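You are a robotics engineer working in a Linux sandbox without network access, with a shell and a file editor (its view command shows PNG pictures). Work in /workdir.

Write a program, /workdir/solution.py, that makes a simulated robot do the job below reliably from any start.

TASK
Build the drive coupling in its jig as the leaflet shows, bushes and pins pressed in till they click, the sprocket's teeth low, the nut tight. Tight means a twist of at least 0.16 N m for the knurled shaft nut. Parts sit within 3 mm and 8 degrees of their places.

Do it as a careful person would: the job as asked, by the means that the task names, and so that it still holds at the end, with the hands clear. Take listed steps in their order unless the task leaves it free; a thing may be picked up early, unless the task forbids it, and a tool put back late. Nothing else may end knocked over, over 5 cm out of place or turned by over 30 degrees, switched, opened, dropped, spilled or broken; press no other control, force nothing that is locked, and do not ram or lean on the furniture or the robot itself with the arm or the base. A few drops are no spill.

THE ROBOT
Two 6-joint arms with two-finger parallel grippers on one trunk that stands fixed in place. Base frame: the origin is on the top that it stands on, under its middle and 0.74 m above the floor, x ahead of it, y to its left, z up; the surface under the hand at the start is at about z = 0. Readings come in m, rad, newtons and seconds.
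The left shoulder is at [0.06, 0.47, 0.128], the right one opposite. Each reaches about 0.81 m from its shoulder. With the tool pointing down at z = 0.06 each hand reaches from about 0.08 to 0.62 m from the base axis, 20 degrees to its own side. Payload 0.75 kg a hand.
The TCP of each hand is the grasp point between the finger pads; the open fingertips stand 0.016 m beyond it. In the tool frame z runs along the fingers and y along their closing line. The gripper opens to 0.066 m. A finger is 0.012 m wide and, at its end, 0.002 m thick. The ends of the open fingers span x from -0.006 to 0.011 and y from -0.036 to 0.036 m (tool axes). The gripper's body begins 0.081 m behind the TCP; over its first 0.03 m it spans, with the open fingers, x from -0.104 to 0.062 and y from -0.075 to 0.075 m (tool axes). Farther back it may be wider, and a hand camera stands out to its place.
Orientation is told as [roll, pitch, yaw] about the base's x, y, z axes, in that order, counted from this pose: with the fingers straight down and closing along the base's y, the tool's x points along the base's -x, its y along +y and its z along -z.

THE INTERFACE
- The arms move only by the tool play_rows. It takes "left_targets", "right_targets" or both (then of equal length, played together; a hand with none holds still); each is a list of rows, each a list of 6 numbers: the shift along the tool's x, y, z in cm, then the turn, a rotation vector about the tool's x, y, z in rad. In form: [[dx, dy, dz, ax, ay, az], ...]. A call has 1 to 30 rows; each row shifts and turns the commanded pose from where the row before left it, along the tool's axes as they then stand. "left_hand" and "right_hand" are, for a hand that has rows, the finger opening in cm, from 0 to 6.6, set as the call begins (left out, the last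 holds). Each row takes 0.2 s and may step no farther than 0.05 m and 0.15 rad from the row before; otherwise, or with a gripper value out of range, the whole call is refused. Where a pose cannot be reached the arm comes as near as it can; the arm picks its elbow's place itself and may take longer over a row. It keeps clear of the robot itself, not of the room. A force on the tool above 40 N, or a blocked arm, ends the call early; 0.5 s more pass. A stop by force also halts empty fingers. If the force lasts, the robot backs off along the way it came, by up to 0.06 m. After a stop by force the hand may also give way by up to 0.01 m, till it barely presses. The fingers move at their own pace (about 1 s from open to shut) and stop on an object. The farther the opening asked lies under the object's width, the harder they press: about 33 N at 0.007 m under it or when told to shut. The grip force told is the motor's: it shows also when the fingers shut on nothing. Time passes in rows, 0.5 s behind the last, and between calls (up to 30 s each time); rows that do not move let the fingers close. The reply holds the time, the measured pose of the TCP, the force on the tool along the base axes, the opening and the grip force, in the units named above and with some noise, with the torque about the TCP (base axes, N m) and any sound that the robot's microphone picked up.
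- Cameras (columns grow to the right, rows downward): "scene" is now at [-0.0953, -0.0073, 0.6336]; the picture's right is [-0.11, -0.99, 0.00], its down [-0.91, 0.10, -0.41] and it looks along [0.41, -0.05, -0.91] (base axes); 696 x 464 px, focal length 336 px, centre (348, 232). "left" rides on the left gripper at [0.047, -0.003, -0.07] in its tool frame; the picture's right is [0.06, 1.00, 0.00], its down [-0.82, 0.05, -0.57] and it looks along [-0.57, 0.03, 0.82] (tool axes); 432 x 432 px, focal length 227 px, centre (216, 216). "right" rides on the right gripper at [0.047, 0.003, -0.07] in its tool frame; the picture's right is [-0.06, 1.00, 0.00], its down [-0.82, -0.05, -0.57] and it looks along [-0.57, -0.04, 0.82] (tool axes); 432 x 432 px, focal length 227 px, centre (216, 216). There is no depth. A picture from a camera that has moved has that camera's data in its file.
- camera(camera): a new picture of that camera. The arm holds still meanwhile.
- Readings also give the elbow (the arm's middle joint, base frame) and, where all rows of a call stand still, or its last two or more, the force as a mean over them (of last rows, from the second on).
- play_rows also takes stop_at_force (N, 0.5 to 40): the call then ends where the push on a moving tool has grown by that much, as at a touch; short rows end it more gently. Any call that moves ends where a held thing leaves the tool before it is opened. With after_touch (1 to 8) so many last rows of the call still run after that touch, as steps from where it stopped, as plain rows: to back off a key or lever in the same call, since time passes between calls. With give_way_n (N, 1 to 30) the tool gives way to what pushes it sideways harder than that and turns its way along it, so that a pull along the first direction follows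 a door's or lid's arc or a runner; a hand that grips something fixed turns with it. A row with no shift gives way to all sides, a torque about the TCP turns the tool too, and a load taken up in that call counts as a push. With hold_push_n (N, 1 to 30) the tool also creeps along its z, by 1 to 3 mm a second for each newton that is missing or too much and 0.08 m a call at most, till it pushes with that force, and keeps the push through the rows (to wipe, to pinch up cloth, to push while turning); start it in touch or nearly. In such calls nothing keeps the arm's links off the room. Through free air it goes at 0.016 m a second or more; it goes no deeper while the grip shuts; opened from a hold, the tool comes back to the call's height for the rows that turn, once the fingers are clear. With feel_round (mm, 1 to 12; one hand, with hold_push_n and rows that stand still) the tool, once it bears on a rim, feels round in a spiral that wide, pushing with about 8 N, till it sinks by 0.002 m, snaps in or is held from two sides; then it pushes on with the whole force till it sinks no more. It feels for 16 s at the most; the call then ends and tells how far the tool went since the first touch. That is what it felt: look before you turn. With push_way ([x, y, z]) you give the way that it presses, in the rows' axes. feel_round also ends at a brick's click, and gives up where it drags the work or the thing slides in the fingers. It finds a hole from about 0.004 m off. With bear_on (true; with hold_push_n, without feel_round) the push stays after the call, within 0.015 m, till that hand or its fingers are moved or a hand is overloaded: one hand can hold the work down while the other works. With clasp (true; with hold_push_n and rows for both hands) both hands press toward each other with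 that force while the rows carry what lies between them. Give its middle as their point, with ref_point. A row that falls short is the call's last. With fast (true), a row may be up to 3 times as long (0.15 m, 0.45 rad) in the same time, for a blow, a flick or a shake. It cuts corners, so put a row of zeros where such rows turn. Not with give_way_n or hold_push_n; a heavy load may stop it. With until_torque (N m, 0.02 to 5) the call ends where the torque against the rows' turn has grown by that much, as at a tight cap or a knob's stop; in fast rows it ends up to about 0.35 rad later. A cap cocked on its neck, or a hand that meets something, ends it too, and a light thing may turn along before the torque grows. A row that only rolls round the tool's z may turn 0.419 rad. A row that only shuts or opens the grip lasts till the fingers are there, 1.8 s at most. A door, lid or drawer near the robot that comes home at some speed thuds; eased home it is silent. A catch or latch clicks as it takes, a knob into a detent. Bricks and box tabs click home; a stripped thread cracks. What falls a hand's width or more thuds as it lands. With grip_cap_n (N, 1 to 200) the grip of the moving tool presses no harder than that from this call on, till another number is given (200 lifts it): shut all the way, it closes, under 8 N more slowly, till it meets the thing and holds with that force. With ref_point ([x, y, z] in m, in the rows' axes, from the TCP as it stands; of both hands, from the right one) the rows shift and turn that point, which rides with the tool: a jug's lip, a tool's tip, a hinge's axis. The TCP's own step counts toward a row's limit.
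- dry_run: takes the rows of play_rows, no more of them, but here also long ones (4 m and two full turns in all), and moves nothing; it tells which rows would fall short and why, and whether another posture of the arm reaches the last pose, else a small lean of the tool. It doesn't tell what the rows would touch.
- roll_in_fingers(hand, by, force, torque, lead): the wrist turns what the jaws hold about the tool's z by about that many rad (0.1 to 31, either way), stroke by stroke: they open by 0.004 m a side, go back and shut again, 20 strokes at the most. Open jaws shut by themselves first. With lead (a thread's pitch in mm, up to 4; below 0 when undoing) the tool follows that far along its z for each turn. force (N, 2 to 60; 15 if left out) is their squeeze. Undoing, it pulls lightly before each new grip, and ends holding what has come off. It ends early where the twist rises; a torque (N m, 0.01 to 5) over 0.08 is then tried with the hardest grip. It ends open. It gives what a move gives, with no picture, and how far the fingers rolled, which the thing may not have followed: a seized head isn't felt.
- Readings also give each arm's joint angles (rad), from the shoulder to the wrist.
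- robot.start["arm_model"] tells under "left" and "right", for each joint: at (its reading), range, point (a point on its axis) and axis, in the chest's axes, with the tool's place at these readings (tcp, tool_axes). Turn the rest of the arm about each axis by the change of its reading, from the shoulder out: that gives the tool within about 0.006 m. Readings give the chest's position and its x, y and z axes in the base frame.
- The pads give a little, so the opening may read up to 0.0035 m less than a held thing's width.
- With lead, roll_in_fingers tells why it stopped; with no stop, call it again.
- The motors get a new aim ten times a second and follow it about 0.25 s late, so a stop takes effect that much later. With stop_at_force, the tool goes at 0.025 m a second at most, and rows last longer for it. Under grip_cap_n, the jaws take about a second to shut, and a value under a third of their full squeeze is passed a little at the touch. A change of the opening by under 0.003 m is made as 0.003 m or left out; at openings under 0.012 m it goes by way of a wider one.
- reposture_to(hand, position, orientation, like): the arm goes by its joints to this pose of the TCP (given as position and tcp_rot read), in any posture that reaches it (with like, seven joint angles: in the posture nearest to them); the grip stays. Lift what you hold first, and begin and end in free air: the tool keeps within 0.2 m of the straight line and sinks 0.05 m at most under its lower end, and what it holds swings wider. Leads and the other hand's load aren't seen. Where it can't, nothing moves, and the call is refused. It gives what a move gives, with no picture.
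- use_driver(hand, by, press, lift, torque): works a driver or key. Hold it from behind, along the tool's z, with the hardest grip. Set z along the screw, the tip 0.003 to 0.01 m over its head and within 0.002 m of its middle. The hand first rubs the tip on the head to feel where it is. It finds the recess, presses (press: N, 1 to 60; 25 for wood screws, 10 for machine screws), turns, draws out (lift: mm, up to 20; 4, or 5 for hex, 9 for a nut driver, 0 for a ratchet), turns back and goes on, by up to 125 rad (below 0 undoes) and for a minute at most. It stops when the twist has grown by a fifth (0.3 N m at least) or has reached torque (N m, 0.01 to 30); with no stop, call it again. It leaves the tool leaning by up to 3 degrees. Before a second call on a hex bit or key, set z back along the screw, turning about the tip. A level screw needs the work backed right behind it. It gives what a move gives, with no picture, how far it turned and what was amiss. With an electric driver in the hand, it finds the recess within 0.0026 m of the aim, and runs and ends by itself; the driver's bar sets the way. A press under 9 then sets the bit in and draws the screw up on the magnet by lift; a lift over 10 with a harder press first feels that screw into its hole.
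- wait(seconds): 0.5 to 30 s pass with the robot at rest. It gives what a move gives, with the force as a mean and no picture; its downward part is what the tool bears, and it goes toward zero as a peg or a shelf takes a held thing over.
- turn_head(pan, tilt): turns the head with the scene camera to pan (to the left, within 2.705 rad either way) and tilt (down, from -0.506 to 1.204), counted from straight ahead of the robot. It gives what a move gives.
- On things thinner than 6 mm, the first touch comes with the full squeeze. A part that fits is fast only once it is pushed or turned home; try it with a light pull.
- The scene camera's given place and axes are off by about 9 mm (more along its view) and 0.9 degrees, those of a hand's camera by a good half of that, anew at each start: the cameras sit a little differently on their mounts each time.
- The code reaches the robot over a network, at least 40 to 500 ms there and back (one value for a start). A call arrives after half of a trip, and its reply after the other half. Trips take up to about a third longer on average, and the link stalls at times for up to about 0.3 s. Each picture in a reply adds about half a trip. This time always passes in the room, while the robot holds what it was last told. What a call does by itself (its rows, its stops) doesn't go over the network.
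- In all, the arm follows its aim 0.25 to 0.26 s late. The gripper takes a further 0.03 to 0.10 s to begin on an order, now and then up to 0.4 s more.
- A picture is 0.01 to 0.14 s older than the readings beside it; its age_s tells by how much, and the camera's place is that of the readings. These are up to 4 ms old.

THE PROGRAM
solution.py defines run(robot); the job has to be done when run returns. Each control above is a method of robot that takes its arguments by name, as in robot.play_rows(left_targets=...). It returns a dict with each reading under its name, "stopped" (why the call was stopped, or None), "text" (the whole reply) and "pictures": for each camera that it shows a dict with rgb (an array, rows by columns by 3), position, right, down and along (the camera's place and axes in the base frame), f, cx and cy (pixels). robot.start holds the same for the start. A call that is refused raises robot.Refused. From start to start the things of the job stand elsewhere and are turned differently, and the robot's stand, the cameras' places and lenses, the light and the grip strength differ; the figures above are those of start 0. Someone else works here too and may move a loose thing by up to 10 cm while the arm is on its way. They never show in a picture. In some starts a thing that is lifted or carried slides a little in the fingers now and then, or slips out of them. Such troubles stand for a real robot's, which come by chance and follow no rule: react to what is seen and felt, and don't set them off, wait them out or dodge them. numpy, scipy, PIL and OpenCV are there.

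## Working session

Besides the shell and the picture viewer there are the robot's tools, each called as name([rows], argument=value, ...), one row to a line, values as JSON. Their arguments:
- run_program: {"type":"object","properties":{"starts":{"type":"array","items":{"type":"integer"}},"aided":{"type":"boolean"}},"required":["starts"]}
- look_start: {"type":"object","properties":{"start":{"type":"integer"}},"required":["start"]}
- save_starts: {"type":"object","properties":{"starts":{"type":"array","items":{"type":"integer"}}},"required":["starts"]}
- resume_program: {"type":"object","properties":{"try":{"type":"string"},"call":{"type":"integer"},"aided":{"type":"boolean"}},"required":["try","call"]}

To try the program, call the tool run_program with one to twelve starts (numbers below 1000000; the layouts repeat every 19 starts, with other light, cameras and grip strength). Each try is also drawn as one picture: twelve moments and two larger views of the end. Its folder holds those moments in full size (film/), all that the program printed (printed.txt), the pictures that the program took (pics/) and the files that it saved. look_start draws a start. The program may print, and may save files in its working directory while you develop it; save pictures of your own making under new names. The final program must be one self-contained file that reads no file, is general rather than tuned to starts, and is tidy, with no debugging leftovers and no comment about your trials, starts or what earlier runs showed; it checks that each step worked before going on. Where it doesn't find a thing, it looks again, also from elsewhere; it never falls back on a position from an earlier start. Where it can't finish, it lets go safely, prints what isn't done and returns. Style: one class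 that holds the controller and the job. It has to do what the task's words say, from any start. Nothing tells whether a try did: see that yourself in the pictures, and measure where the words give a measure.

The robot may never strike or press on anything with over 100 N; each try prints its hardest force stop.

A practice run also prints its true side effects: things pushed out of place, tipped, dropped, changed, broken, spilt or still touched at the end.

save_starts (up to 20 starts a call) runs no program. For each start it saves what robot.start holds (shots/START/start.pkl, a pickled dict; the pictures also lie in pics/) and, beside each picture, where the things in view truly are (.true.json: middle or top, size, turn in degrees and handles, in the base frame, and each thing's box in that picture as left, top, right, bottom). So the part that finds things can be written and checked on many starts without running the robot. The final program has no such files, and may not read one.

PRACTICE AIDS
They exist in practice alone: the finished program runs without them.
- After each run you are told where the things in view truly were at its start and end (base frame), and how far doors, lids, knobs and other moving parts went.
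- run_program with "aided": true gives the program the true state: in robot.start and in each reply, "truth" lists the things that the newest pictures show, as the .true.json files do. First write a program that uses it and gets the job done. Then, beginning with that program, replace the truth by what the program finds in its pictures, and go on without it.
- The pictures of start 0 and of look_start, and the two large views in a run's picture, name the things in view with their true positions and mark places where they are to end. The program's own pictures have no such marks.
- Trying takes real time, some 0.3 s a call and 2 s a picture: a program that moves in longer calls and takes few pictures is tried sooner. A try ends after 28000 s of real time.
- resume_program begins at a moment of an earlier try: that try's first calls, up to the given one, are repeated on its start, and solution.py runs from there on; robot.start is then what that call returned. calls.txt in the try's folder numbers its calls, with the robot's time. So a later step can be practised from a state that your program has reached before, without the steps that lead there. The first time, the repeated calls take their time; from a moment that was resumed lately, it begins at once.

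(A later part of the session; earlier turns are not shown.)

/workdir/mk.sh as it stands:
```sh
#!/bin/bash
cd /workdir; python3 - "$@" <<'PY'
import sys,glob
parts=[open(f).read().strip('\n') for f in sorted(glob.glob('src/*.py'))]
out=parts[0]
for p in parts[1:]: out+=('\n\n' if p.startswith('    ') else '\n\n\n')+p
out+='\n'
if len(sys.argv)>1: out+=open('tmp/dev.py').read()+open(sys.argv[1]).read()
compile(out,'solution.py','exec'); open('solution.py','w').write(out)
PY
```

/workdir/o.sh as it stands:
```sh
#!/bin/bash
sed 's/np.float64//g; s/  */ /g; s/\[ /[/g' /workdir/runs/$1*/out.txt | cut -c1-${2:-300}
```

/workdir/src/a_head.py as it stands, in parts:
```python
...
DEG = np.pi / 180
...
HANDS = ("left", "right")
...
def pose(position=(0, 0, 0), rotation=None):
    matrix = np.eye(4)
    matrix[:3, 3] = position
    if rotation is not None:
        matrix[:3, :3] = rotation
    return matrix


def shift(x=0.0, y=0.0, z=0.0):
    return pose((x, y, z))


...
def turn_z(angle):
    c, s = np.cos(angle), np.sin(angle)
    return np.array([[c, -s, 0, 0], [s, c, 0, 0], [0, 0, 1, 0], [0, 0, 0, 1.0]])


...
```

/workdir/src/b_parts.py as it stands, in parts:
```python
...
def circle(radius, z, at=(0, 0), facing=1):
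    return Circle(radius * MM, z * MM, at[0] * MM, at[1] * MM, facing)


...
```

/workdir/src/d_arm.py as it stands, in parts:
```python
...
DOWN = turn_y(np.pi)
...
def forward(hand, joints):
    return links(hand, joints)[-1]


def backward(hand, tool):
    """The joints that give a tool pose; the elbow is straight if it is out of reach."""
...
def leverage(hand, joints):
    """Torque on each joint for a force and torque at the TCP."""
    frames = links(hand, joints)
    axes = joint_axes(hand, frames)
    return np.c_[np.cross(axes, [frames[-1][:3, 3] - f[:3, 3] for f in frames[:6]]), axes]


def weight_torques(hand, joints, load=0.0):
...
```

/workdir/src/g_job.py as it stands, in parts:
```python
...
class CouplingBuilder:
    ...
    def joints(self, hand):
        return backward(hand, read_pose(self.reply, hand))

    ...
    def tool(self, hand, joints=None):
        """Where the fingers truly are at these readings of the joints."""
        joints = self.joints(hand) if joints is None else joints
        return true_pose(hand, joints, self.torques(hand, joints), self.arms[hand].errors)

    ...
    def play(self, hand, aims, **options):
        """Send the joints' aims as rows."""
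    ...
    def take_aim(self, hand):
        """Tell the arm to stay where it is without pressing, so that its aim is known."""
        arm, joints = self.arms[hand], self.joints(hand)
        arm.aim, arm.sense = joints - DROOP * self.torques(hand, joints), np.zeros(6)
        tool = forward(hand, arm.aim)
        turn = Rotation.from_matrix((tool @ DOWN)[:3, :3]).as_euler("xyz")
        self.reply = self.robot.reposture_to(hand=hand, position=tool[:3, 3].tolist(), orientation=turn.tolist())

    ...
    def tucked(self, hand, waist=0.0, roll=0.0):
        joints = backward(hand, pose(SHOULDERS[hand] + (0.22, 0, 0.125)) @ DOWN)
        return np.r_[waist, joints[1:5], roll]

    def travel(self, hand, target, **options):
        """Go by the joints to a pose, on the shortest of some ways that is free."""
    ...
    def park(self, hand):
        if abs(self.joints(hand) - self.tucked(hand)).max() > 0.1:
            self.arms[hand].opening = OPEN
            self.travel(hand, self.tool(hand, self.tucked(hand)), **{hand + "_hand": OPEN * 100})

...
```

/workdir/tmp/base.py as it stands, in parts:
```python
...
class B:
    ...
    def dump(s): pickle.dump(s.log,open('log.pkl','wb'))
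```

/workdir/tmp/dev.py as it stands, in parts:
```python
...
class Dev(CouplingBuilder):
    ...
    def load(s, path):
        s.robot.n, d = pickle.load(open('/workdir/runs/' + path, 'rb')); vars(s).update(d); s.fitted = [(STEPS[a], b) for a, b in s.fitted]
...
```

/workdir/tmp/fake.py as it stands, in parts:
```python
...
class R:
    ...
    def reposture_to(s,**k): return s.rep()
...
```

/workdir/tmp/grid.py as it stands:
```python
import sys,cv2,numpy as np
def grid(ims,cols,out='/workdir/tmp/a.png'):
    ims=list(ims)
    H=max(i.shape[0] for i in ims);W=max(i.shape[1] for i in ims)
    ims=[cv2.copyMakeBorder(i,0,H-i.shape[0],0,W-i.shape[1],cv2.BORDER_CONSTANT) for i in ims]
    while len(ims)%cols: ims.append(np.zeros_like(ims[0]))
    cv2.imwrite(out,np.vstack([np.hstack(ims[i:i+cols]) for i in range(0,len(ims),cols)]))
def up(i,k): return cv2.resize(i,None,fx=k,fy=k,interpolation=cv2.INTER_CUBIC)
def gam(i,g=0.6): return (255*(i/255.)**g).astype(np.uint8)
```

```bash
cd /workdir; cat runs/017*/out.txt | head; cat > tmp/p1.py <<'E'
exec(open('/workdir/tmp/ld.py').read())
L=pickle.load(open(glob.glob('/workdir/runs/017*/L.pkl')[0],'rb'))
try:
    import matplotlib; matplotlib.use('Agg'); import matplotlib.pyplot as plt
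except Exception as e: print(e); plt=None
A=np.array([l[1] for l in L]);Q=np.array([l[2] for l in L]);tags=[l[0] for l in L]
n=sum(t in '0abcd' for t in tags)
ims=[]
for j in range(6):
    im=np.full((300,440,3),255,np.uint8);a=(A[:n,j]-A[0,j])*1e3;q=(Q[:n,j]-A[0,j])*1e3
    lo,hi=min(a.min(),q.min()),max(a.max(),q.max())
    Y=lambda v:int(290-(v-lo)/(hi-lo)*280)
    for g in range(int(np.ceil(lo/10))*10,int(hi),10): cv2.line(im,(0,Y(g)),(440,Y(g)),(220,220,220))
    for i in range(n):
        cv2.circle(im,(3*i,Y(a[i])),1,(255,0,0),-1);cv2.circle(im,(3*i,Y(q[i])),1,(0,0,255),-1)
    ims.append(im)
grid(ims,3)
for t in 'efg':
    I=[i for i,x in enumerate(tags) if x==t];d=(Q[I]-A[I])*1e3;print(t,d.mean(0),d.std(0))
print(weight_torques('left',Q[0]),Q[0])
E
python3 tmp/p1.py
```

```text
No module named 'matplotlib'
e [ 0.59 23.83  2.47 -3.12  2.35  1.54] [1.18 2.15 6.06 1.48 4.03 1.48]
f [ 0.94 21.92  4.85 -3.23  2.61  1.32] [1.08 2.46 4.42 1.3  4.22 2.53]
g [ 2.59 22.88  4.44 -3.21  3.31  2.12] [1.87 2.3  3.23 1.29 3.47 2.  ]
[ 0.    7.21  3.35  0.01  0.04 -0.  ] [ 1.07  0.51  1.   -0.01  1.61  0.07]
```

View /workdir/tmp/a.png

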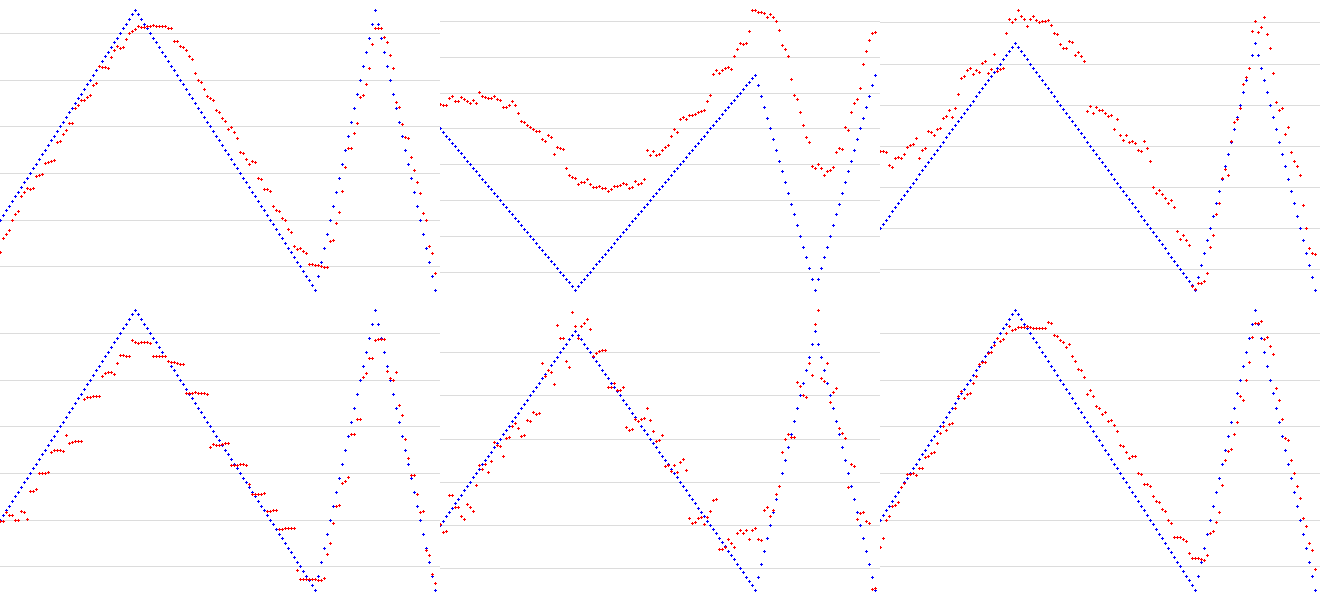

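```bash
cd /workdir; ls runs/017*; sed -n 12,14p runs/017*/calls.txt | cut -c1-400; cat > tmp/p2.py <<'E'
exec(open('/workdir/tmp/ld.py').read())
L=pickle.load(open(glob.glob('/workdir/runs/017*/L.pkl')[0],'rb'))
np.set_printoptions(precision=1)
for i in list(range(18,34))+list(range(62,96,1)):
    t,a,q,F,r=L[i]
    Ta,Tq=forward('left',a),forward('left',q)
    print(i,(r[[0,1,3,4,5,6]]*1e3).astype(int) if r is not None else '',(q-a)*1e3,(Tq[:3,3]-Ta[:3,3])*1e3,F)
E
python3 tmp/p2.py | sed 's/  */ /g'
```

```text
L.pkl
calls.txt
film
film.png
out.txt
pics
printed.txt
solution.py
v
12 21.5 s play_rows
13 22.3 s play_rows
14 23.1 s play_rows
18 [1091 515 1006 9 1628 93] [-5.2 27. 4.5 -3.2 1.2 -3.5] [ 3.1 1.1 -14.8] [2.3, -3.1, -0.9]
19 [1094 515 1006 9 1628 94] [-2.4 27.1 5.1 -4.2 -0.5 -2.6] [ 2.1 0.3 -15. ] [4.0, -6.4, 0.9]
20 [1094 515 1006 9 1628 96] [-3.2 27.8 4.4 -5.2 -1.6 -1.5] [ 2.8 0.3 -15.2] [5.5, -8.5, 0.7]
21 [1096 513 1008 9 1627 98] [-2.6 26.9 5.7 -6.3 -4.9 -0.9] [ 2.9 -0.1 -15.1] [8.0, -13.0, 3.4]
22 [1098 513 1008 12 1632 98] [-2.7 28. 5.2 -3.9 -1.9 -2.8] [ 2.3 0.1 -15.5] [6.0, -8.6, 0.9]
23 [1098 513 1010 12 1632 98] [-2.4 29.6 5.6 -6.7 -2.7 -2.6] [ 2.8 0.1 -16.4] [8.0, -13.9, 3.5]
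24 [1098 513 1012 12 1632 98] [-3.2 31.6 3. -7.5 -1.1 -3.4] [ 3.4 0.1 -16.6] [4.6, -6.6, 0.2]
25 [1101 513 1014 12 1632 103] [-1.1 31.6 4.2 -8.2 -1.4 -1.2] [ 2.5 -0.1 -16.9] [8.2, -15.9, 4.0]
26 [1103 511 1016 12 1632 103] [-1.5 30.4 6.6 -9.2 -3.6 0.4] [ 2.8 0.1 -17. ] [9.0, -14.1, 4.1]
27 [1103 510 1018 12 1630 105] [ -1.4 29.2 9.6 -10.1 -6.4 0.4] [ 2.9 0.2 -17.3] [9.1, -15.1, 3.8]
28 [1103 508 1018 23 1632 105] [-2.3 29.7 8.9 -2.1 -7.1 -1.9] [ 2.1 -0.6 -17.3] [8.0, -13.8, 2.4]
29 [1103 508 1018 23 1635 105] [-2.7 29.8 9.4 -2.7 -4.7 -2.2] [ 2.1 0. -17.5] [7.4, -11.4, 1.8]
30 [1103 508 1018 23 1635 105] [-3.3 30.4 9. -3.7 -6. -2.8] [ 2.7 -0.1 -17.7] [7.2, -12.0, 2.3]
31 [1107 506 1020 23 1635 108] [-2.3 30.8 6.4 -4.6 -4.8 -1.7] [ 2.5 -0.5 -17.1] [7.8, -13.7, 2.4]
32 [1107 506 1020 21 1635 108] [-2.7 31.2 6.5 -5.6 -6.3 -1.2] [ 3. -0.5 -17.3] [6.9, -12.3, 2.5]
33 [1110 504 1020 21 1637 112] [-0.1 32.2 5. -6.5 -7. 0.4] [ 2.2 -1.4 -17.4] [7.3, -13.4, 2.3]
62 [1114 492 1026 23 1634 115] [ 8.4 12.5 15.8 -0.8 -5.3 8.9] [ -4. -0.8 -10.9] [-1.5, 0.0, -1.4]
63 [1112 492 1026 21 1634 113] [ 8. 10.5 18.6 0.2 -5. 10.6] [ -4.4 -0.2 -10.7] [-2.6, 2.3, -1.0]
64 [1112 492 1026 21 1634 113] [ 8.4 9.7 19.2 1.1 -3.8 8.9] [ -4.9 -0. -10.5] [-3.7, 5.1, -2.0]
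65 [1110 492 1025 21 1635 112] [ 6.4 10.3 17.2 2.2 -0.4 9. ] [ -4.3 0.6 -10.2] [-5.7, 9.4, -4.4]
66 [1108 492 1025 21 1635 110] [ 5.8 8.3 18.8 3.1 0. 8.4] [-4.4 1. -9.8] [-7.1, 13.3, -4.8]
67 [1108 492 1025 21 1635 110] [ 6.4 7.8 18.8 4.1 1.6 9. ] [-5. 1.1 -9.5] [-7.1, 13.1, -5.3]
68 [1107 492 1022 21 1635 108] [ 5.9 7.9 18.6 5.1 2.7 8.5] [-5.1 1.3 -9.5] [-7.2, 11.6, -3.7]
69 [1103 501 1012 21 1639 105] [ 5.4 14.9 7.4 5.9 6. 6. ] [-4.2 -0.2 -9.6] [-7.3, 13.1, -5.8]
70 [1103 501 1010 10 1635 105] [ 6. 12.4 9.6 -4.5 4.4 7.8] [-2.7 0.8 -9.1] [-4.6, 9.2, -3.1]
71 [1103 501 1010 10 1630 105] [ 6.7 12.7 8.9 -2.8 2.8 7.5] [-3.1 0. -9. ] [-2.8, 5.1, -0.6]
72 [1101 501 1010 10 1630 103] [ 5.4 10.5 11.5 -2. 1.4 6.2] [-2.8 0.5 -8.7] [-4.1, 5.8, -1.8]
73 [1101 501 1010 10 1630 103] [ 6.1 10. 11.8 -1. 2.7 6.9] [-3.5 0.6 -8.5] [-5.1, 8.4, -2.6]
74 [1100 503 1010 10 1632 101] [ 5.7 10. 12.7 0.2 4.7 6.6] [-3.8 1. -8.8] [-7.6, 12.1, -6.2]
75 [1100 503 1010 10 1623 101] [ 6.2 9.7 12.9 1.4 -1.3 8. ] [-3.7 -0.2 -8.7] [-1.6, 2.7, 0.5]
76 [1098 503 1008 10 1623 99] [ 5.3 9.3 13.3 2.5 -0.2 7.1] [-3.6 0.2 -8.6] [-4.3, 6.0, -2.0]
77 [1098 506 1008 7 1623 99] [ 6.8 10.9 14.6 -1.4 -0.6 8.3] [-3.6 0.2 -9.8] [-7.0, 11.5, -4.2]
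78 [1096 506 1006 7 1625 98] [ 6.7 11.8 12.1 -0.4 2. 8.2] [-3.8 0.2 -9.6] [-8.3, 12.8, -4.9]
79 [1094 508 1004 7 1625 96] [ 6.4 10.1 15.6 0.6 1.2 7.9] [-4.1 0.7 -9.8] [-7.0, 11.6, -3.6]
80 [1093 511 1004 7 1625 94] [ 4.4 12.6 12.7 1.8 4.5 5.9] [ -3.4 1. -10.2] [-7.7, 14.2, -5.2]
81 [1093 511 1004 7 1625 94] [ 5.3 12.3 12.3 2.8 6.3 6.8] [-4.1 1. -9.9] [-7.3, 11.7, -3.9]
82 [1091 511 1002 7 1625 93] [ 5. 10.5 14.5 3.6 4.8 6.5] [-4.3 1.1 -9.7] [-7.6, 13.2, -5.8]
83 [1091 511 1002 2 1613 91] [ 5. 10.8 13.9 0.5 -5.4 6.2] [-2.7 -0.5 -9.6] [-0.5, -0.9, 1.4]
84 [1091 511 1002 2 1611 91] [ 6.5 9.9 15.1 -0.6 -5.5 7.7] [-3.3 -0.5 -9.5] [0.2, -1.0, 1.8]
85 [1089 511 1002 0 1611 91] [ 7.4 9.1 15.7 0.4 -4.4 8.5] [-4. -0.5 -9.3] [-4.9, 6.4, -1.9]
86 [1087 511 1002 0 1611 87] [ 4.9 8.7 15.1 1.5 -2.3 6. ] [-3.2 0.3 -8.9] [-2.2, 4.9, -1.3]
87 [1087 511 1002 0 1611 87] [ 5.7 7.9 15.7 2.5 -1.2 6.8] [-4. 0.3 -8.8] [-5.6, 7.5, -3.3]
88 [1084 513 1002 0 1613 86] [ 4.5 7.1 19.1 3.6 -1.7 5.7] [-3.9 1. -9.4] [-7.2, 12.0, -4.4]
89 [1084 517 998 -2 1614 86] [ 5.6 8.7 18.4 0.8 0.7 6.6] [ -4. 1.2 -10. ] [-8.5, 13.4, -5.4]
90 [1084 518 995 -2 1616 86] [ 6.1 9.3 16.3 1.8 3.2 7.1] [-4.4 1.1 -9.7] [-8.1, 13.8, -6.0]
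91 [1080 522 991 -2 1616 82] [ 3.9 14.2 10.9 3. 6.7 5.9] [ -3.5 1. -10.5] [-7.2, 13.5, -5.3]
92 [1080 524 991 -2 1616 82] [ 4.1 14.2 10.5 4. 8.1 6.1] [ -3.8 1.1 -10.4] [-8.6, 13.5, -5.2]
93 [1079 524 991 -7 1604 82] [ 4.9 12.5 12.2 1. -2.6 6.8] [ -2.8 -0.4 -10. ] [-0.7, 1.7, 0.4]
94 [1079 524 991 -7 1604 80] [ 4.3 12.4 12.4 2.1 -1.7 6.2] [ -2.9 -0.2 -10. ] [-1.0, 0.3, 1.6]
95 [1077 524 991 -7 1604 80] [ 4.9 11.8 12.3 3.1 -0.1 6.8] [-3.5 -0.1 -9.7] [-5.1, 6.9, -2.8]
```

```bash
cd /workdir; cat > tmp/p2.py <<'E'
exec(open('/workdir/tmp/ld.py').read())
L=pickle.load(open(glob.glob('/workdir/runs/017*/L.pkl')[0],'rb'))
np.set_printoptions(precision=1)
rpy=lambda T:Rotation.from_matrix((T@DOWN)[:3,:3]).as_euler('xyz')*1e3
last=None
for i in range(0,106):
    t,a,q,F,r=L[i]
    Ta,Tq=forward('left',a),forward('left',q)
    r=(r[[4,5]]*1e3).astype(int)
    if last is not None and abs(r-last).max()>3: print(i,r-last,rpy(Ta),Rotation.from_matrix(Ta[:3,:3]).as_quat()*1e3,Ta[:3,3]*1e3,rpy(Tq))
    last=r
E
python3 tmp/p2.py | sed 's/  */ /g'
```

```text
3 [0 9] [ -1.2 -39.6 -999. ] [478.9 877.6 -10. 17.1] [297.6 25.6 186.8] [ 3. -12. -996.]
7 [ 0 -5] [ -5. -35.2 -999.2] [479. 877.6 -10.6 14.3] [294.3 25.8 187.5] [ 2. -15. -997.]
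9 [0 5] [ -6.9 -33.1 -999.3] [479.1 877.6 -11. 12.9] [292.6 25.9 187.9] [ 4. -11. -996.]
12 [0 7] [ -9.7 -29.8 -999.5] [479.2 877.6 -11.4 10.7] [290.2 26.1 188.5] [ -2. -4. -999.]
13 [5 0] [ -10.6 -28.7 -999.5] [479.2 877.6 -11.5 10. ] [289.3 26.2 188.6] [ -5. -1. -998.]
17 [4 4] [ -14.3 -24.3 -999.8] [479.4 877.5 -12.1 7.2] [286.1 26.4 189.4] [ -9. 5. -998.]
22 [3 5] [ -18.9 -18.7 -1000.2] [479.5 877.4 -12.8 3.7] [282. 26.8 190.4] [ -12. 12. -1000.]
28 [11 2] [ -24.3 -12. -1000.7] [479.8 877.3 -13.6 -0.6] [277. 27.3 191.5] [ -19. 19. -1000.]
34 [ 5 12] [ -29.7 -5.3 -1001.3] [480. 877.1 -14.3 -4.8] [272.1 27.8 192.7] [ -22. 35. -1000.]
39 [ 4 12] [ -34.1 0.4 -1001.9] [480.2 877. -14.8 -8.4] [268.1 28.3 193.7] [ -24. 40. -1000.]
42 [ 0 -4] [ -36.7 3.8 -1002.2] [480.3 876.9 -15.2 -10.5] [265.6 28.6 194.2] [ -26. 35. -1000.]
44 [ 3 10] [ -38.4 6.1 -1002.5] [480.4 876.9 -15.4 -11.9] [264. 28.8 194.6] [ -28. 47. -1002.]
51 [-2 -7] [ -34.1 0.4 -1001.9] [480.2 877. -14.8 -8.4] [268.1 28.3 193.7] [ -26. 35. -1002.]
56 [-3 -7] [ -29.7 -5.3 -1001.3] [480. 877.1 -14.3 -4.8] [272.1 27.8 192.7] [ -26. 26. -1000.]
62 [-5 -8] [ -24.3 -12. -1000.7] [479.8 877.3 -13.6 -0.6] [277. 27.3 191.5] [ -21. 11. -1000.]
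69 [0 4] [ -18. -19.9 -1000.1] [479.5 877.4 -12.7 4.4] [282.8 26.7 190.2] [ -21. 9. -1000.]
70 [-11 -4] [ -17.1 -21. -1000. ] [479.5 877.5 -12.5 5.1] [283.6 26.6 190. ] [ -10. 5. -998.]
71 [ 0 -5] [ -16.2 -22.1 -999.9] [479.4 877.5 -12.4 5.8] [284.4 26.6 189.8] [ -11. 2. -999.]
75 [ 0 -9] [ -12.5 -26.5 -999.7] [479.3 877.5 -11.8 8.6] [287.7 26.3 189. ] [ -12. -5. -998.]
83 [ -5 -12] [ -5. -35.2 -999.2] [479. 877.6 -10.6 14.3] [294.3 25.8 187.5] [ -4. -16. -998.]
93 [ -5 -12] [ 4.5 -46. -998.8] [478.7 877.7 -9. 21.3] [302.5 25.3 185.6] [ 5. -24. -997.]
99 [-9 1] [ 10.4 -52.4 -998.6] [478.5 877.7 -8. 25.5] [307.5 25.1 184.5] [ 14. -24. -996.]
```

```bash
cd /workdir; cat > tmp/x5.py <<'E'
def run(robot):
    s = Dev(robot); L = []
    try:
        hand='left'; arm=s.arms[hand]
        for h in HANDS:
            s.take_aim(h); s.travel(h, s.tool(h, s.tucked(h, s.joints(h)[0]))); s.park(h)
        T = shift(0.30,0.03,0.14) @ turn_z(-1.0) @ DOWN
        s.travel(hand, T)
        def rec(tag): L.append((tag, arm.aim.copy(), s.joints(hand), np.r_[s.reply[hand+'_wrist_force'],s.reply[hand+'_wrist_torque']], np.array(s.reply[hand+'_joint angles']), s.reply[hand+'_elbow']))
        rec('0')
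        def go(tag, aim): s.play(hand, [aim, aim, aim]); rec(tag)
        for sg in (1,-1):
            for i in range(50): go('a', arm.aim + sg*1e-3*np.eye(6)[4])
        for sg in (1,-1):
            for i in range(50): go('b', backward(hand, shift(z=-sg*0.6e-3) @ forward(hand, arm.aim)))
        for sg in (1,-1):
            for i in range(50): go('c', arm.aim + sg*1e-3*np.eye(6)[3])
    except Exception: print(traceback.format_exc()[-700:])
    pickle.dump(L, open('L.pkl','wb'))
E
./mk.sh tmp/x5.py
cat > tmp/p1.py <<'E'
exec(open('/workdir/tmp/ld.py').read())
L=pickle.load(open(glob.glob('/workdir/runs/'+sys.argv[1]+'*/L.pkl')[0],'rb'))
A=np.array([l[1] for l in L]);Q=np.array([l[4][[0,1,3,4,5,6]] for l in L]);n=len(L)
Q2=np.array([l[2] for l in L]);print((Q-Q2).mean(0)*1e3,(Q-Q2).std(0)*1e3)
TAU=np.array([leverage('left',l[2])@l[3] for l in L])
ims=[]
for j in (1,2,3,4):
    im=np.full((250,4*n+10,3),255,np.uint8);a=(A[:n,j]-A[0,j])*1e3;q=(Q[:n,j]-Q[0,j])*1e3;t=TAU[:,j]/abs(TAU[:,j]).max()
    lo,hi=min(a.min(),q.min()),max(a.max(),q.max());print(j,TAU[:,j].min(),TAU[:,j].max())
    Y=lambda v:int(240-(v-lo)/(hi-lo)*230)
    for g in range(int(np.ceil(lo/10))*10,int(hi),10): cv2.line(im,(0,Y(g)),(4*n,Y(g)),(220,220,220))
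    for i in range(n):
        cv2.circle(im,(4*i,Y(a[i])),1,(255,0,0),-1);cv2.circle(im,(4*i,Y(q[i])),1,(0,0,255),-1);cv2.circle(im,(4*i,int(125-100*t[i])),1,(0,160,0),-1)
    ims.append(im)
cv2.imwrite('/workdir/tmp/a.png',np.vstack(ims))
E
```

```text
(no output)
```

run_program(starts=[0])

```text
start 0: the program ran to its end; ended at 379 s after 307 calls; force stops 0; side effects: none; picture: runs/018_start0/film.png
truly, at the start (base frame, m): bronze thrust ring middle [0.465, 0.053, 0.005], turned -46.0 degrees; upper coupling hub middle [0.386, 0.205, 0.039], turned 179.0 degrees; ball bearing middle [0.175, 0.0, 0.006], turned 164.0 degrees; brass distance collar middle [0.106, -0.12, 0.007], turned -110.0 degrees; chain sprocket middle [0.265, -0.163, 0.008], turned 26.0 degrees; rubber bush middle [0.196, 0.239, 0.012], turned 93.0 degrees; drive pin middle [0.249, -0.271, 0.007], turned -180.0 degrees; rubber bush middle [0.211, 0.342, 0.012], turned 84.0 degrees; drive pin middle [0.401, -0.081, 0.007], turned 104.0 degrees; rubber bush middle [0.262, 0.311, 0.012], turned 134.0 degrees; drive pin middle [0.4, 0.062, 0.007], turned 35.0 degrees; rubber bush middle [0.201, 0.142, 0.012], turned 103.0 degrees; drive pin middle [0.315, -0.294, 0.007], turned -137.0 degrees; knurled shaft nut middle [0.309, -0.442, 0.008], turned -56.0 degrees; pin block middle [0.39, -0.24, 0.015], turned -90.0 degrees; lower coupling hub middle [0.31, 0.0, 0.043], turned -90.0 degrees
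truly, at the end (base frame, m): bronze thrust ring middle [0.465, 0.053, 0.005], turned -46.0 degrees; upper coupling hub middle [0.386, 0.205, 0.039], turned 179.0 degrees; ball bearing middle [0.175, 0.0, 0.006], turned 164.0 degrees; brass distance collar middle [0.106, -0.12, 0.007], turned -110.0 degrees; chain sprocket middle [0.265, -0.163, 0.008], turned 26.0 degrees; rubber bush middle [0.196, 0.239, 0.012], turned 93.0 degrees; drive pin middle [0.249, -0.271, 0.007], turned -180.0 degrees; rubber bush middle [0.211, 0.342, 0.012], turned 84.0 degrees; drive pin middle [0.401, -0.081, 0.007], turned 104.0 degrees; rubber bush middle [0.262, 0.311, 0.012], turned 134.0 degrees; drive pin middle [0.4, 0.062, 0.007], turned 35.0 degrees; rubber bush middle [0.201, 0.142, 0.012], turned 103.0 degrees; drive pin middle [0.315, -0.294, 0.007], turned -137.0 degrees; knurled shaft nut middle [0.309, -0.442, 0.008], turned -56.0 degrees; lower coupling hub middle [0.31, 0.0, 0.043], turned -90.0 degrees; pin block middle [0.39, -0.24, 0.015], turned -90.0 degrees
```

```bash
cd /workdir; python3 tmp/p1.py 018
```

```text
[ 0.18  0.44 -0.35  0.38  0.69 -0.34] [0.61 0.84 1.37 1.   1.15 0.85]
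1 -2.0796935211970924 2.431799064801355
2 -3.0038032135286503 4.467158542799399
3 -0.40053323511751204 0.319633051513912
4 -1.8922920508877326 3.1454926827578835
```

View /workdir/tmp/a.png

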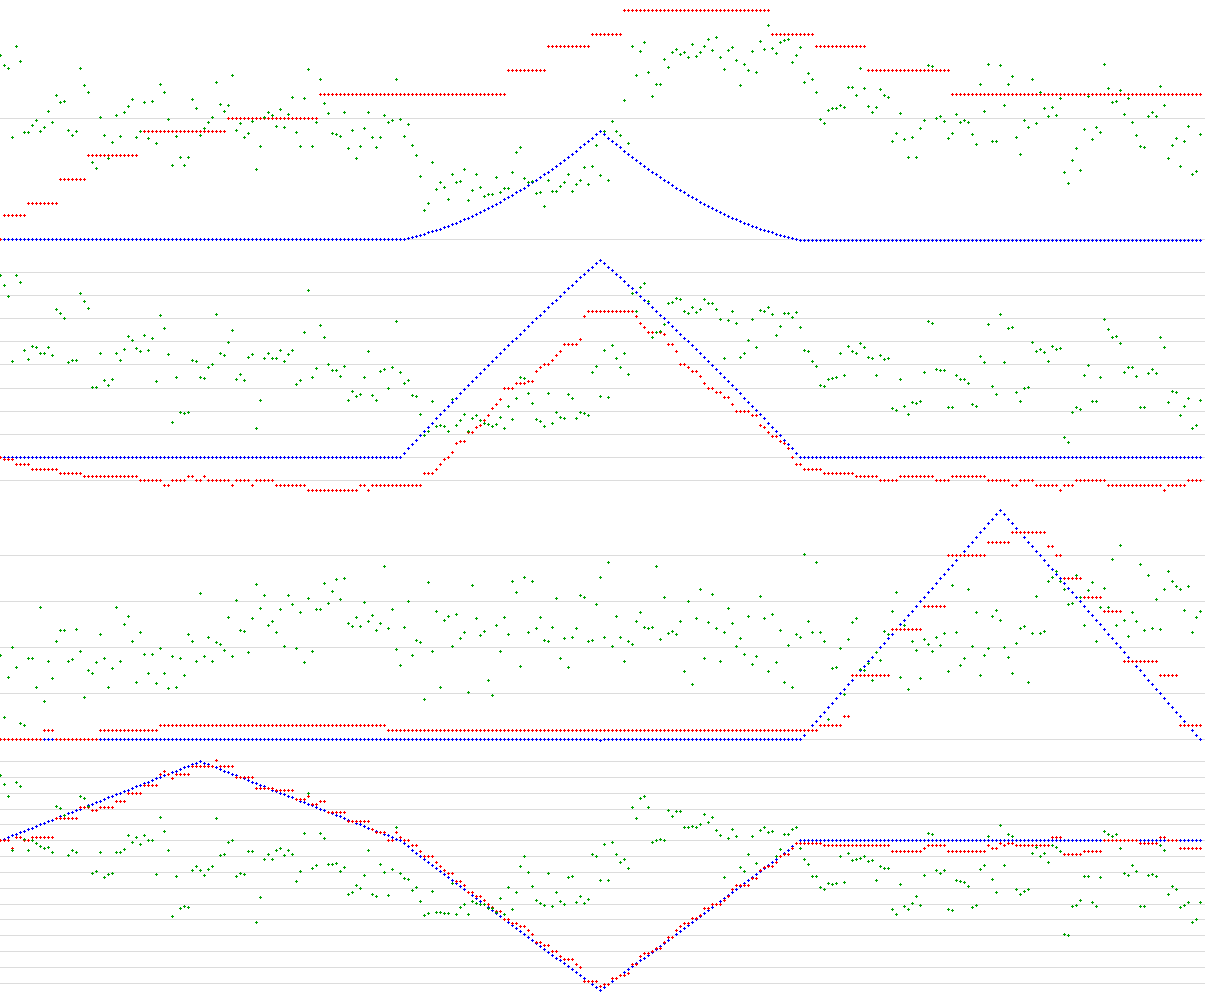

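```bash
cd /workdir; cat > tmp/p2.py <<'E'
exec(open('/workdir/tmp/ld.py').read())
L=pickle.load(open(glob.glob('/workdir/runs/018*/L.pkl')[0],'rb'))
np.set_printoptions(precision=1)
rpy=lambda T:Rotation.from_matrix((T@DOWN)[:3,:3]).as_euler('xyz')*1e3
last=None
for i in list(range(0,101))+list(range(200,301)):
    t,a,q,F,r,e=L[i]
    Ta,Tq=forward('left',a),forward('left',q)
    r=(r[[4,5]]*1e3).round().astype(int)
    if last is not None and abs(r-last).max()>2: print(i,r-last,rpy(Ta),Rotation.from_matrix(Ta[:3,:3]).as_quat()*1e3,Ta[:3,3]*1e3,rpy(Tq))
    last=r
E
python3 tmp/p2.py | sed 's/  */ /g'
```

```text
3 [ 0 -5] [ 2.5 -32.4 -999.1] [478.9 877.7 -6.7 14.8] [300.5 24.6 151.9] [ 5. -12. -998.]
4 [0 7] [ 2.5 -31.4 -999.1] [478.9 877.7 -6.4 14.4] [300.4 24.7 151.9] [ 5. -5. -998.]
14 [-2 12] [ 3.3 -21.4 -999. ] [479. 877.8 -3.7 10.2] [299.5 26.5 151.9] [ 5. 5. -998.]
20 [0 7] [ 3.8 -15.4 -999. ] [479. 877.8 -2. 7.7] [298.9 27.6 151.8] [ 5. 12. -998.]
29 [0 4] [ 4.5 -6.4 -999. ] [479. 877.8 0.4 3.9] [298.1 29.1 151.8] [ 5. 18. -999.]
32 [0 5] [ 4.7 -3.4 -998.9] [479. 877.8 1.3 2.6] [297.8 29.7 151.8] [ 5. 23. -998.]
36 [0 5] [ 5.1 0.5 -998.9] [479. 877.8 2.3 1. ] [297.4 30.4 151.8] [ 5. 26. -998.]
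40 [1 7] [ 5.4 4.5 -998.9] [478.9 877.8 3.4 -0.7] [297. 31.1 151.8] [ 5. 35. -999.]
43 [ 0 -3] [ 5.6 7.5 -998.9] [478.9 877.8 4.3 -2. ] [296.7 31.6 151.8] [ 5. 30. -999.]
44 [0 3] [ 5.7 8.5 -998.9] [478.9 877.8 4.5 -2.4] [296.6 31.8 151.8] [ 5. 33. -998.]
48 [0 5] [ 6. 12.5 -998.9] [478.9 877.8 5.6 -4.1] [296.3 32.5 151.8] [ 5. 40. -998.]
54 [0 4] [ 5.8 10.5 -998.9] [478.9 877.8 5.1 -3.2] [296.5 32.1 151.8] [ 5. 44. -998.]
55 [ 0 -4] [ 5.8 9.5 -998.9] [478.9 877.8 4.8 -2.8] [296.5 31.9 151.8] [ 5. 38. -999.]
59 [ 0 -7] [ 5.5 5.5 -998.9] [478.9 877.8 3.7 -1.1] [296.9 31.2 151.8] [ 3. 32. -998.]
64 [ 0 -7] [ 5.1 0.5 -998.9] [479. 877.8 2.3 1. ] [297.4 30.4 151.8] [ 4. 26. -998.]
74 [ 0 -6] [ 4.3 -9.4 -999. ] [479. 877.8 -0.4 5.2] [298.3 28.6 151.8] [ 3. 20. -998.]
78 [ 0 -5] [ 4. -13.4 -999. ] [479. 877.8 -1.5 6.8] [298.7 27.9 151.8] [ 2. 14. -998.]
82 [ 0 -7] [ 3.6 -17.4 -999. ] [479. 877.8 -2.6 8.5] [299.1 27.2 151.8] [ 2. 9. -998.]
87 [ 0 -6] [ 3.2 -22.4 -999. ] [479. 877.8 -3.9 10.6] [299.6 26.3 151.9] [ 2. 3. -999.]
93 [ 0 -5] [ 2.8 -28.4 -999. ] [478.9 877.7 -5.6 13.1] [300.1 25.3 151.9] [ 2. -2. -998.]
97 [-1 -5] [ 2.5 -32.4 -999.1] [478.9 877.7 -6.7 14.8] [300.5 24.6 151.9] [ 3. -7. -998.]
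99 [0 5] [ 2.3 -34.3 -999.1] [478.9 877.7 -7.2 15.6] [300.7 24.2 151.9] [ 4. -2. -998.]
100 [ 0 -3] [ 2.2 -35.3 -999.1] [478.9 877.7 -7.5 16. ] [300.8 24. 151.9] [ 3. -7. -999.]
200 [ 0 -4] [ 2.2 -35.3 -999.1] [478.9 877.7 -7.5 16. ] [300.8 24. 151.9] [ 5. 5. -998.]
213 [9 0] [ -10.7 -34.3 -998.3] [478.7 877.8 -12.9 12.5] [298.5 22.8 151.9] [ -9. -2. -996.]
223 [10 -4] [ -20.7 -33.5 -997.7] [478.5 877.9 -17.1 9.8] [296.8 21.9 152. ] [ -19. -7. -997.]
231 [5 2] [ -28.7 -32.9 -997.2] [478.3 877.9 -20.5 7.6] [295.4 21.1 152. ] [ -24. -5. -997.]
237 [11 -4] [ -34.7 -32.4 -996.8] [478.2 878. -23. 5.9] [294.3 20.5 152. ] [ -35. -7. -995.]
247 [3 4] [ -44.6 -31.6 -996.3] [477.9 878. -27.1 3.2] [292.6 19.6 152.1] [ -39. -4. -995.]
250 [0 3] [ -47.6 -31.3 -996.1] [477.8 878. -28.4 2.4] [292. 19.3 152.1] [ -40. -2. -995.]
262 [-3 0] [ -35.7 -32.3 -996.8] [478.1 878. -23.4 5.7] [294.1 20.4 152. ] [ -37. -5. -994.]
263 [0 5] [ -34.7 -32.4 -996.8] [478.2 878. -23. 5.9] [294.3 20.5 152. ] [ -37. -2. -995.]
266 [ -5 -11] [ -31.7 -32.6 -997. ] [478.2 877.9 -21.7 6.8] [294.8 20.8 152. ] [ -31. -12. -995.]
271 [-4 2] [ -26.7 -33. -997.3] [478.3 877.9 -19.6 8.1] [295.7 21.3 152. ] [ -28. -9. -995.]
276 [-3 7] [ -21.7 -33.4 -997.6] [478.4 877.9 -17.5 9.5] [296.6 21.8 152. ] [ -24. -4. -995.]
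281 [-11 0] [ -16.7 -33.8 -997.9] [478.5 877.9 -15.4 10.9] [297.5 22.2 152. ] [ -12. -5. -997.]
290 [-3 4] [ -7.7 -34.6 -998.4] [478.7 877.8 -11.7 13.3] [299. 23.1 151.9] [ -9. -5. -997.]
295 [-11 -5] [ -2.8 -35. -998.8] [478.8 877.7 -9.6 14.7] [299.9 23.6 151.9] [ 2. -10. -996.]
```

```bash
cd /workdir; cat > tmp/p3.py <<'E'
exec(open('/workdir/tmp/ld.py').read())
from scipy.optimize import differential_evolution as de
def load(r):
    L=pickle.load(open(glob.glob('/workdir/runs/%s*/L.pkl'%r)[0],'rb'));L=[l for l in L if l[0] in '0abcd']
    A=np.array([l[1] for l in L]);Q=np.array([l[4][[0,1,3,4,5,6]] for l in L]);T=np.array([forward('left',a) for a in A])
    X=np.c_[T[:,:3,3],Rotation.from_matrix((T@DOWN)[:,:3,:3]).as_euler('xyz')]
    def ik(x): return backward('left',pose(x[:3],Rotation.from_euler('xyz',x[3:]).as_matrix())@DOWN)
    J=np.array([np.array([(ik(x+1e-5*u)-ik(x))/1e-5 for u in np.eye(6)]).T for x in X])
    return A,Q,X,J
for r in ('017','018'):
    A,Q,X,J=load(r)
    d=(Q-A)[:,3:5]; 
    hp=lambda y:np.diff(y,axis=0)
    print(r,'raw',hp(d).std(0)*1e3)
    # periodogram: regress diff residual on sawtooth of each coordinate
    for k,name in enumerate('x y z roll pitch yaw'.split()):
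        best=[]
        for per in ([0.25e-3,0.5e-3,1e-3,2e-3] if k<3 else [1e-3,2e-3,0.2*DEG,0.25*DEG,5e-3,0.5*DEG,0.01,DEG,0.02]):
            for off in np.arange(0,1,0.025):
                e=np.round(X[:,k]/per+off)*per-X[:,k]-off*per
                m=J[:,3:5,k]*e[:,None]
                best.append((round(float(1-((hp(d)-hp(m))**2).sum()/(hp(d)**2).sum()),2),round(per*1e3,2),round(off,2)))
        print(name,sorted(best)[::-1][:3])
E
python3 tmp/p3.py | sed 's/np.float64//g'
```

```text
017 raw [2.32 4.02]
x [(0.02, 1.0, (0.5)), (0.01, 1.0, (0.52)), (0.01, 0.5, (0.65))]
y [(0.02, 0.5, (0.65)), (0.02, 0.5, (0.62)), (0.02, 0.5, (0.6))]
z [(0.01, 0.25, (0.43)), (0.01, 0.25, (0.4)), (0.01, 0.25, (0.38))]
roll [(-0.0, 1.0, (0.98)), (-0.0, 1.0, (0.95)), (-0.0, 1.0, (0.82))]
pitch [(0.03, 1.0, (0.05)), (0.03, 1.0, (0.02)), (0.03, 1.0, (0.0))]
yaw [(0.01, 17.45, (0.9)), (-0.0, 20.0, (0.98)), (-0.0, 20.0, (0.95))]
018 raw [1.43 2.16]
x [(0.01, 2.0, (0.22)), (0.01, 1.0, (0.92)), (0.01, 0.5, (0.7))]
y [(0.01, 0.25, (0.35)), (0.01, 0.25, (0.32)), (0.01, 0.25, (0.3))]
z [(0.01, 0.5, (0.7)), (0.01, 0.5, (0.65)), (0.01, 0.25, (0.92))]
roll [(-0.0, 2.0, (0.38)), (-0.0, 1.0, (0.98)), (-0.0, 1.0, (0.95))]
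pitch [(0.02, 1.0, (0.12)), (0.01, 1.0, (0.1)), (-0.0, 1.0, (0.85))]
yaw [(-0.0, 20.0, (0.98)), (-0.0, 20.0, (0.95)), (-0.0, 20.0, (0.92))]
```

```bash
cd /workdir; cat > tmp/p2.py <<'E'
exec(open('/workdir/tmp/ld.py').read())
L=pickle.load(open(glob.glob('/workdir/runs/018*/L.pkl')[0],'rb'))
A=np.array([l[1] for l in L]);Q=np.array([l[2] for l in L]);W=np.array([l[3] for l in L])
d=(Q-A)*1e3
rad=np.array([np.cos(-A[0,0]),np.sin(-A[0,0])]);tan=np.array([-rad[1],rad[0]])
Fr=W[:,:2]@rad;Ft=W[:,:2]@tan
rows=[d[:,4],Fr,W[:,2],W[:,3:5]@tan*30,d[:,3],Ft]
ims=[]
for y in rows:
    im=np.full((150,4*len(y)+10,3),255,np.uint8);lo,hi=y.min(),y.max();print(round(lo,1),round(hi,1))
    P=np.c_[4*np.arange(len(y)),145-(y-lo)/(hi-lo)*140].astype(np.int32)
    for x in range(0,len(y),50): cv2.line(im,(4*x,0),(4*x,150),(200,200,200))
    cv2.polylines(im,[P],False,(0,0,200));im[-1]=0;ims.append(im)
cv2.imwrite('/workdir/tmp/a.png',np.vstack(ims))
E
python3 tmp/p2.py | tr '\n' ';'
```

```text
-7.1 10.5;-15.2 9.8;-5.1 4.4;-3.8 4.7;-8.3 8.5;-1.4 1.6;
```

View /workdir/tmp/a.png

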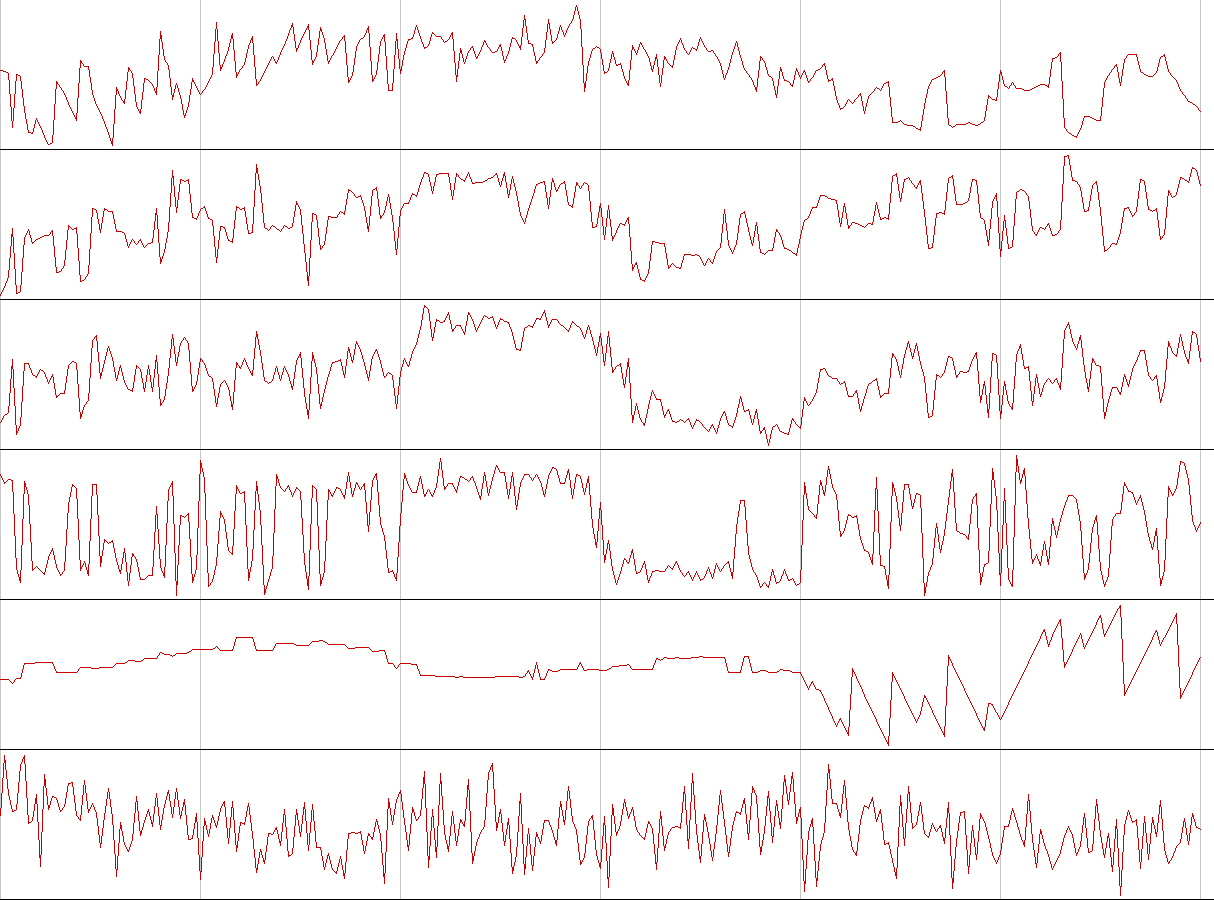

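```bash
cd /workdir; cat > tmp/x5.py <<'E'
def run(robot):
    s = Dev(robot); L = []
    try:
        hand='left'; arm=s.arms[hand]
        for h in HANDS:
            s.take_aim(h); s.travel(h, s.tool(h, s.tucked(h, s.joints(h)[0]))); s.park(h)
        T = shift(0.30,0.03,0.14) @ turn_z(-1.0) @ DOWN
        s.travel(hand, T)
        def rec(tag): L.append((tag, arm.aim.copy(), s.joints(hand), np.r_[s.reply[hand+'_wrist_force'],s.reply[hand+'_wrist_torque']], np.array(s.reply[hand+'_joint angles']), s.reply[hand+'_elbow']))
        rec('0'); e=np.eye(6)
        def go(tag, aim, wig): s.play(hand, [aim+w*e[5] for w in wig]); rec(tag)
        for wig in ([0.03,0],[0.03,-0.03,0.03,-0.03,0],[0.12,0]):
            for sg in (1,-1):
                for i in range(25): go('a', arm.aim + sg*1e-3*(e[4]+e[3]), wig)
        for sg in (1,-1):
            for i in range(25):
                arm.aim = arm.aim + sg*1e-3*(e[4]+e[3]); tool = forward(hand, arm.aim)
                turn = Rotation.from_matrix((tool @ DOWN)[:3, :3]).as_euler("xyz")
                s.reply = s.robot.reposture_to(hand=hand, position=tool[:3, 3].tolist(), orientation=turn.tolist()); rec('a')
        for sg in (1,-1):
            for i in range(25): go('a', arm.aim + sg*1e-3*(e[4]+e[3]), [0])
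    except Exception: print(traceback.format_exc()[-700:])
    pickle.dump(L, open('L.pkl','wb'))
E
./mk.sh tmp/x5.py; sed -i "s#runs/018\*/L.pkl')#runs/'+sys.argv[1]+'*/L.pkl')#" tmp/p2.py
```

```text
(no output)
```

run_program(starts=[0])

```text
start 0: the program ran to its end; ended at 282 s after 257 calls; force stops 0; side effects: none; picture: runs/019_start0/film.png
truly, at the start (base frame, m): bronze thrust ring middle [0.465, 0.053, 0.005], turned -46.0 degrees; upper coupling hub middle [0.386, 0.205, 0.039], turned 179.0 degrees; ball bearing middle [0.175, 0.0, 0.006], turned 164.0 degrees; brass distance collar middle [0.106, -0.12, 0.007], turned -110.0 degrees; chain sprocket middle [0.265, -0.163, 0.008], turned 26.0 degrees; rubber bush middle [0.196, 0.239, 0.012], turned 93.0 degrees; drive pin middle [0.249, -0.271, 0.007], turned -180.0 degrees; rubber bush middle [0.211, 0.342, 0.012], turned 84.0 degrees; drive pin middle [0.401, -0.081, 0.007], turned 104.0 degrees; rubber bush middle [0.262, 0.311, 0.012], turned 134.0 degrees; drive pin middle [0.4, 0.062, 0.007], turned 35.0 degrees; rubber bush middle [0.201, 0.142, 0.012], turned 103.0 degrees; drive pin middle [0.315, -0.294, 0.007], turned -137.0 degrees; knurled shaft nut middle [0.309, -0.442, 0.008], turned -56.0 degrees; pin block middle [0.39, -0.24, 0.015], turned -90.0 degrees; lower coupling hub middle [0.31, 0.0, 0.043], turned -90.0 degrees
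truly, at the end (base frame, m): bronze thrust ring middle [0.465, 0.053, 0.005], turned -46.0 degrees; upper coupling hub middle [0.386, 0.205, 0.039], turned 179.0 degrees; ball bearing middle [0.175, 0.0, 0.006], turned 164.0 degrees; brass distance collar middle [0.106, -0.12, 0.007], turned -110.0 degrees; chain sprocket middle [0.265, -0.163, 0.008], turned 26.0 degrees; rubber bush middle [0.196, 0.239, 0.012], turned 93.0 degrees; drive pin middle [0.249, -0.271, 0.007], turned -180.0 degrees; rubber bush middle [0.211, 0.342, 0.012], turned 84.0 degrees; drive pin middle [0.401, -0.081, 0.007], turned 104.0 degrees; rubber bush middle [0.262, 0.311, 0.012], turned 134.0 degrees; drive pin middle [0.4, 0.062, 0.007], turned 35.0 degrees; rubber bush middle [0.201, 0.142, 0.012], turned 103.0 degrees; drive pin middle [0.315, -0.294, 0.007], turned -137.0 degrees; knurled shaft nut middle [0.309, -0.442, 0.008], turned -56.0 degrees; lower coupling hub middle [0.31, 0.0, 0.043], turned -90.0 degrees; pin block middle [0.39, -0.24, 0.015], turned -90.0 degrees
```

```bash
cd /workdir; sort runs/019*/out.txt | cut -c9-200 | uniq -c | head -3; python3 tmp/p2.py 019 | tr '\n' ';'
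```

```text
-8.8 8.6;-14.3 11.1;-4.2 3.5;-4.2 4.7;-8.7 6.2;-1.6 1.4;
```

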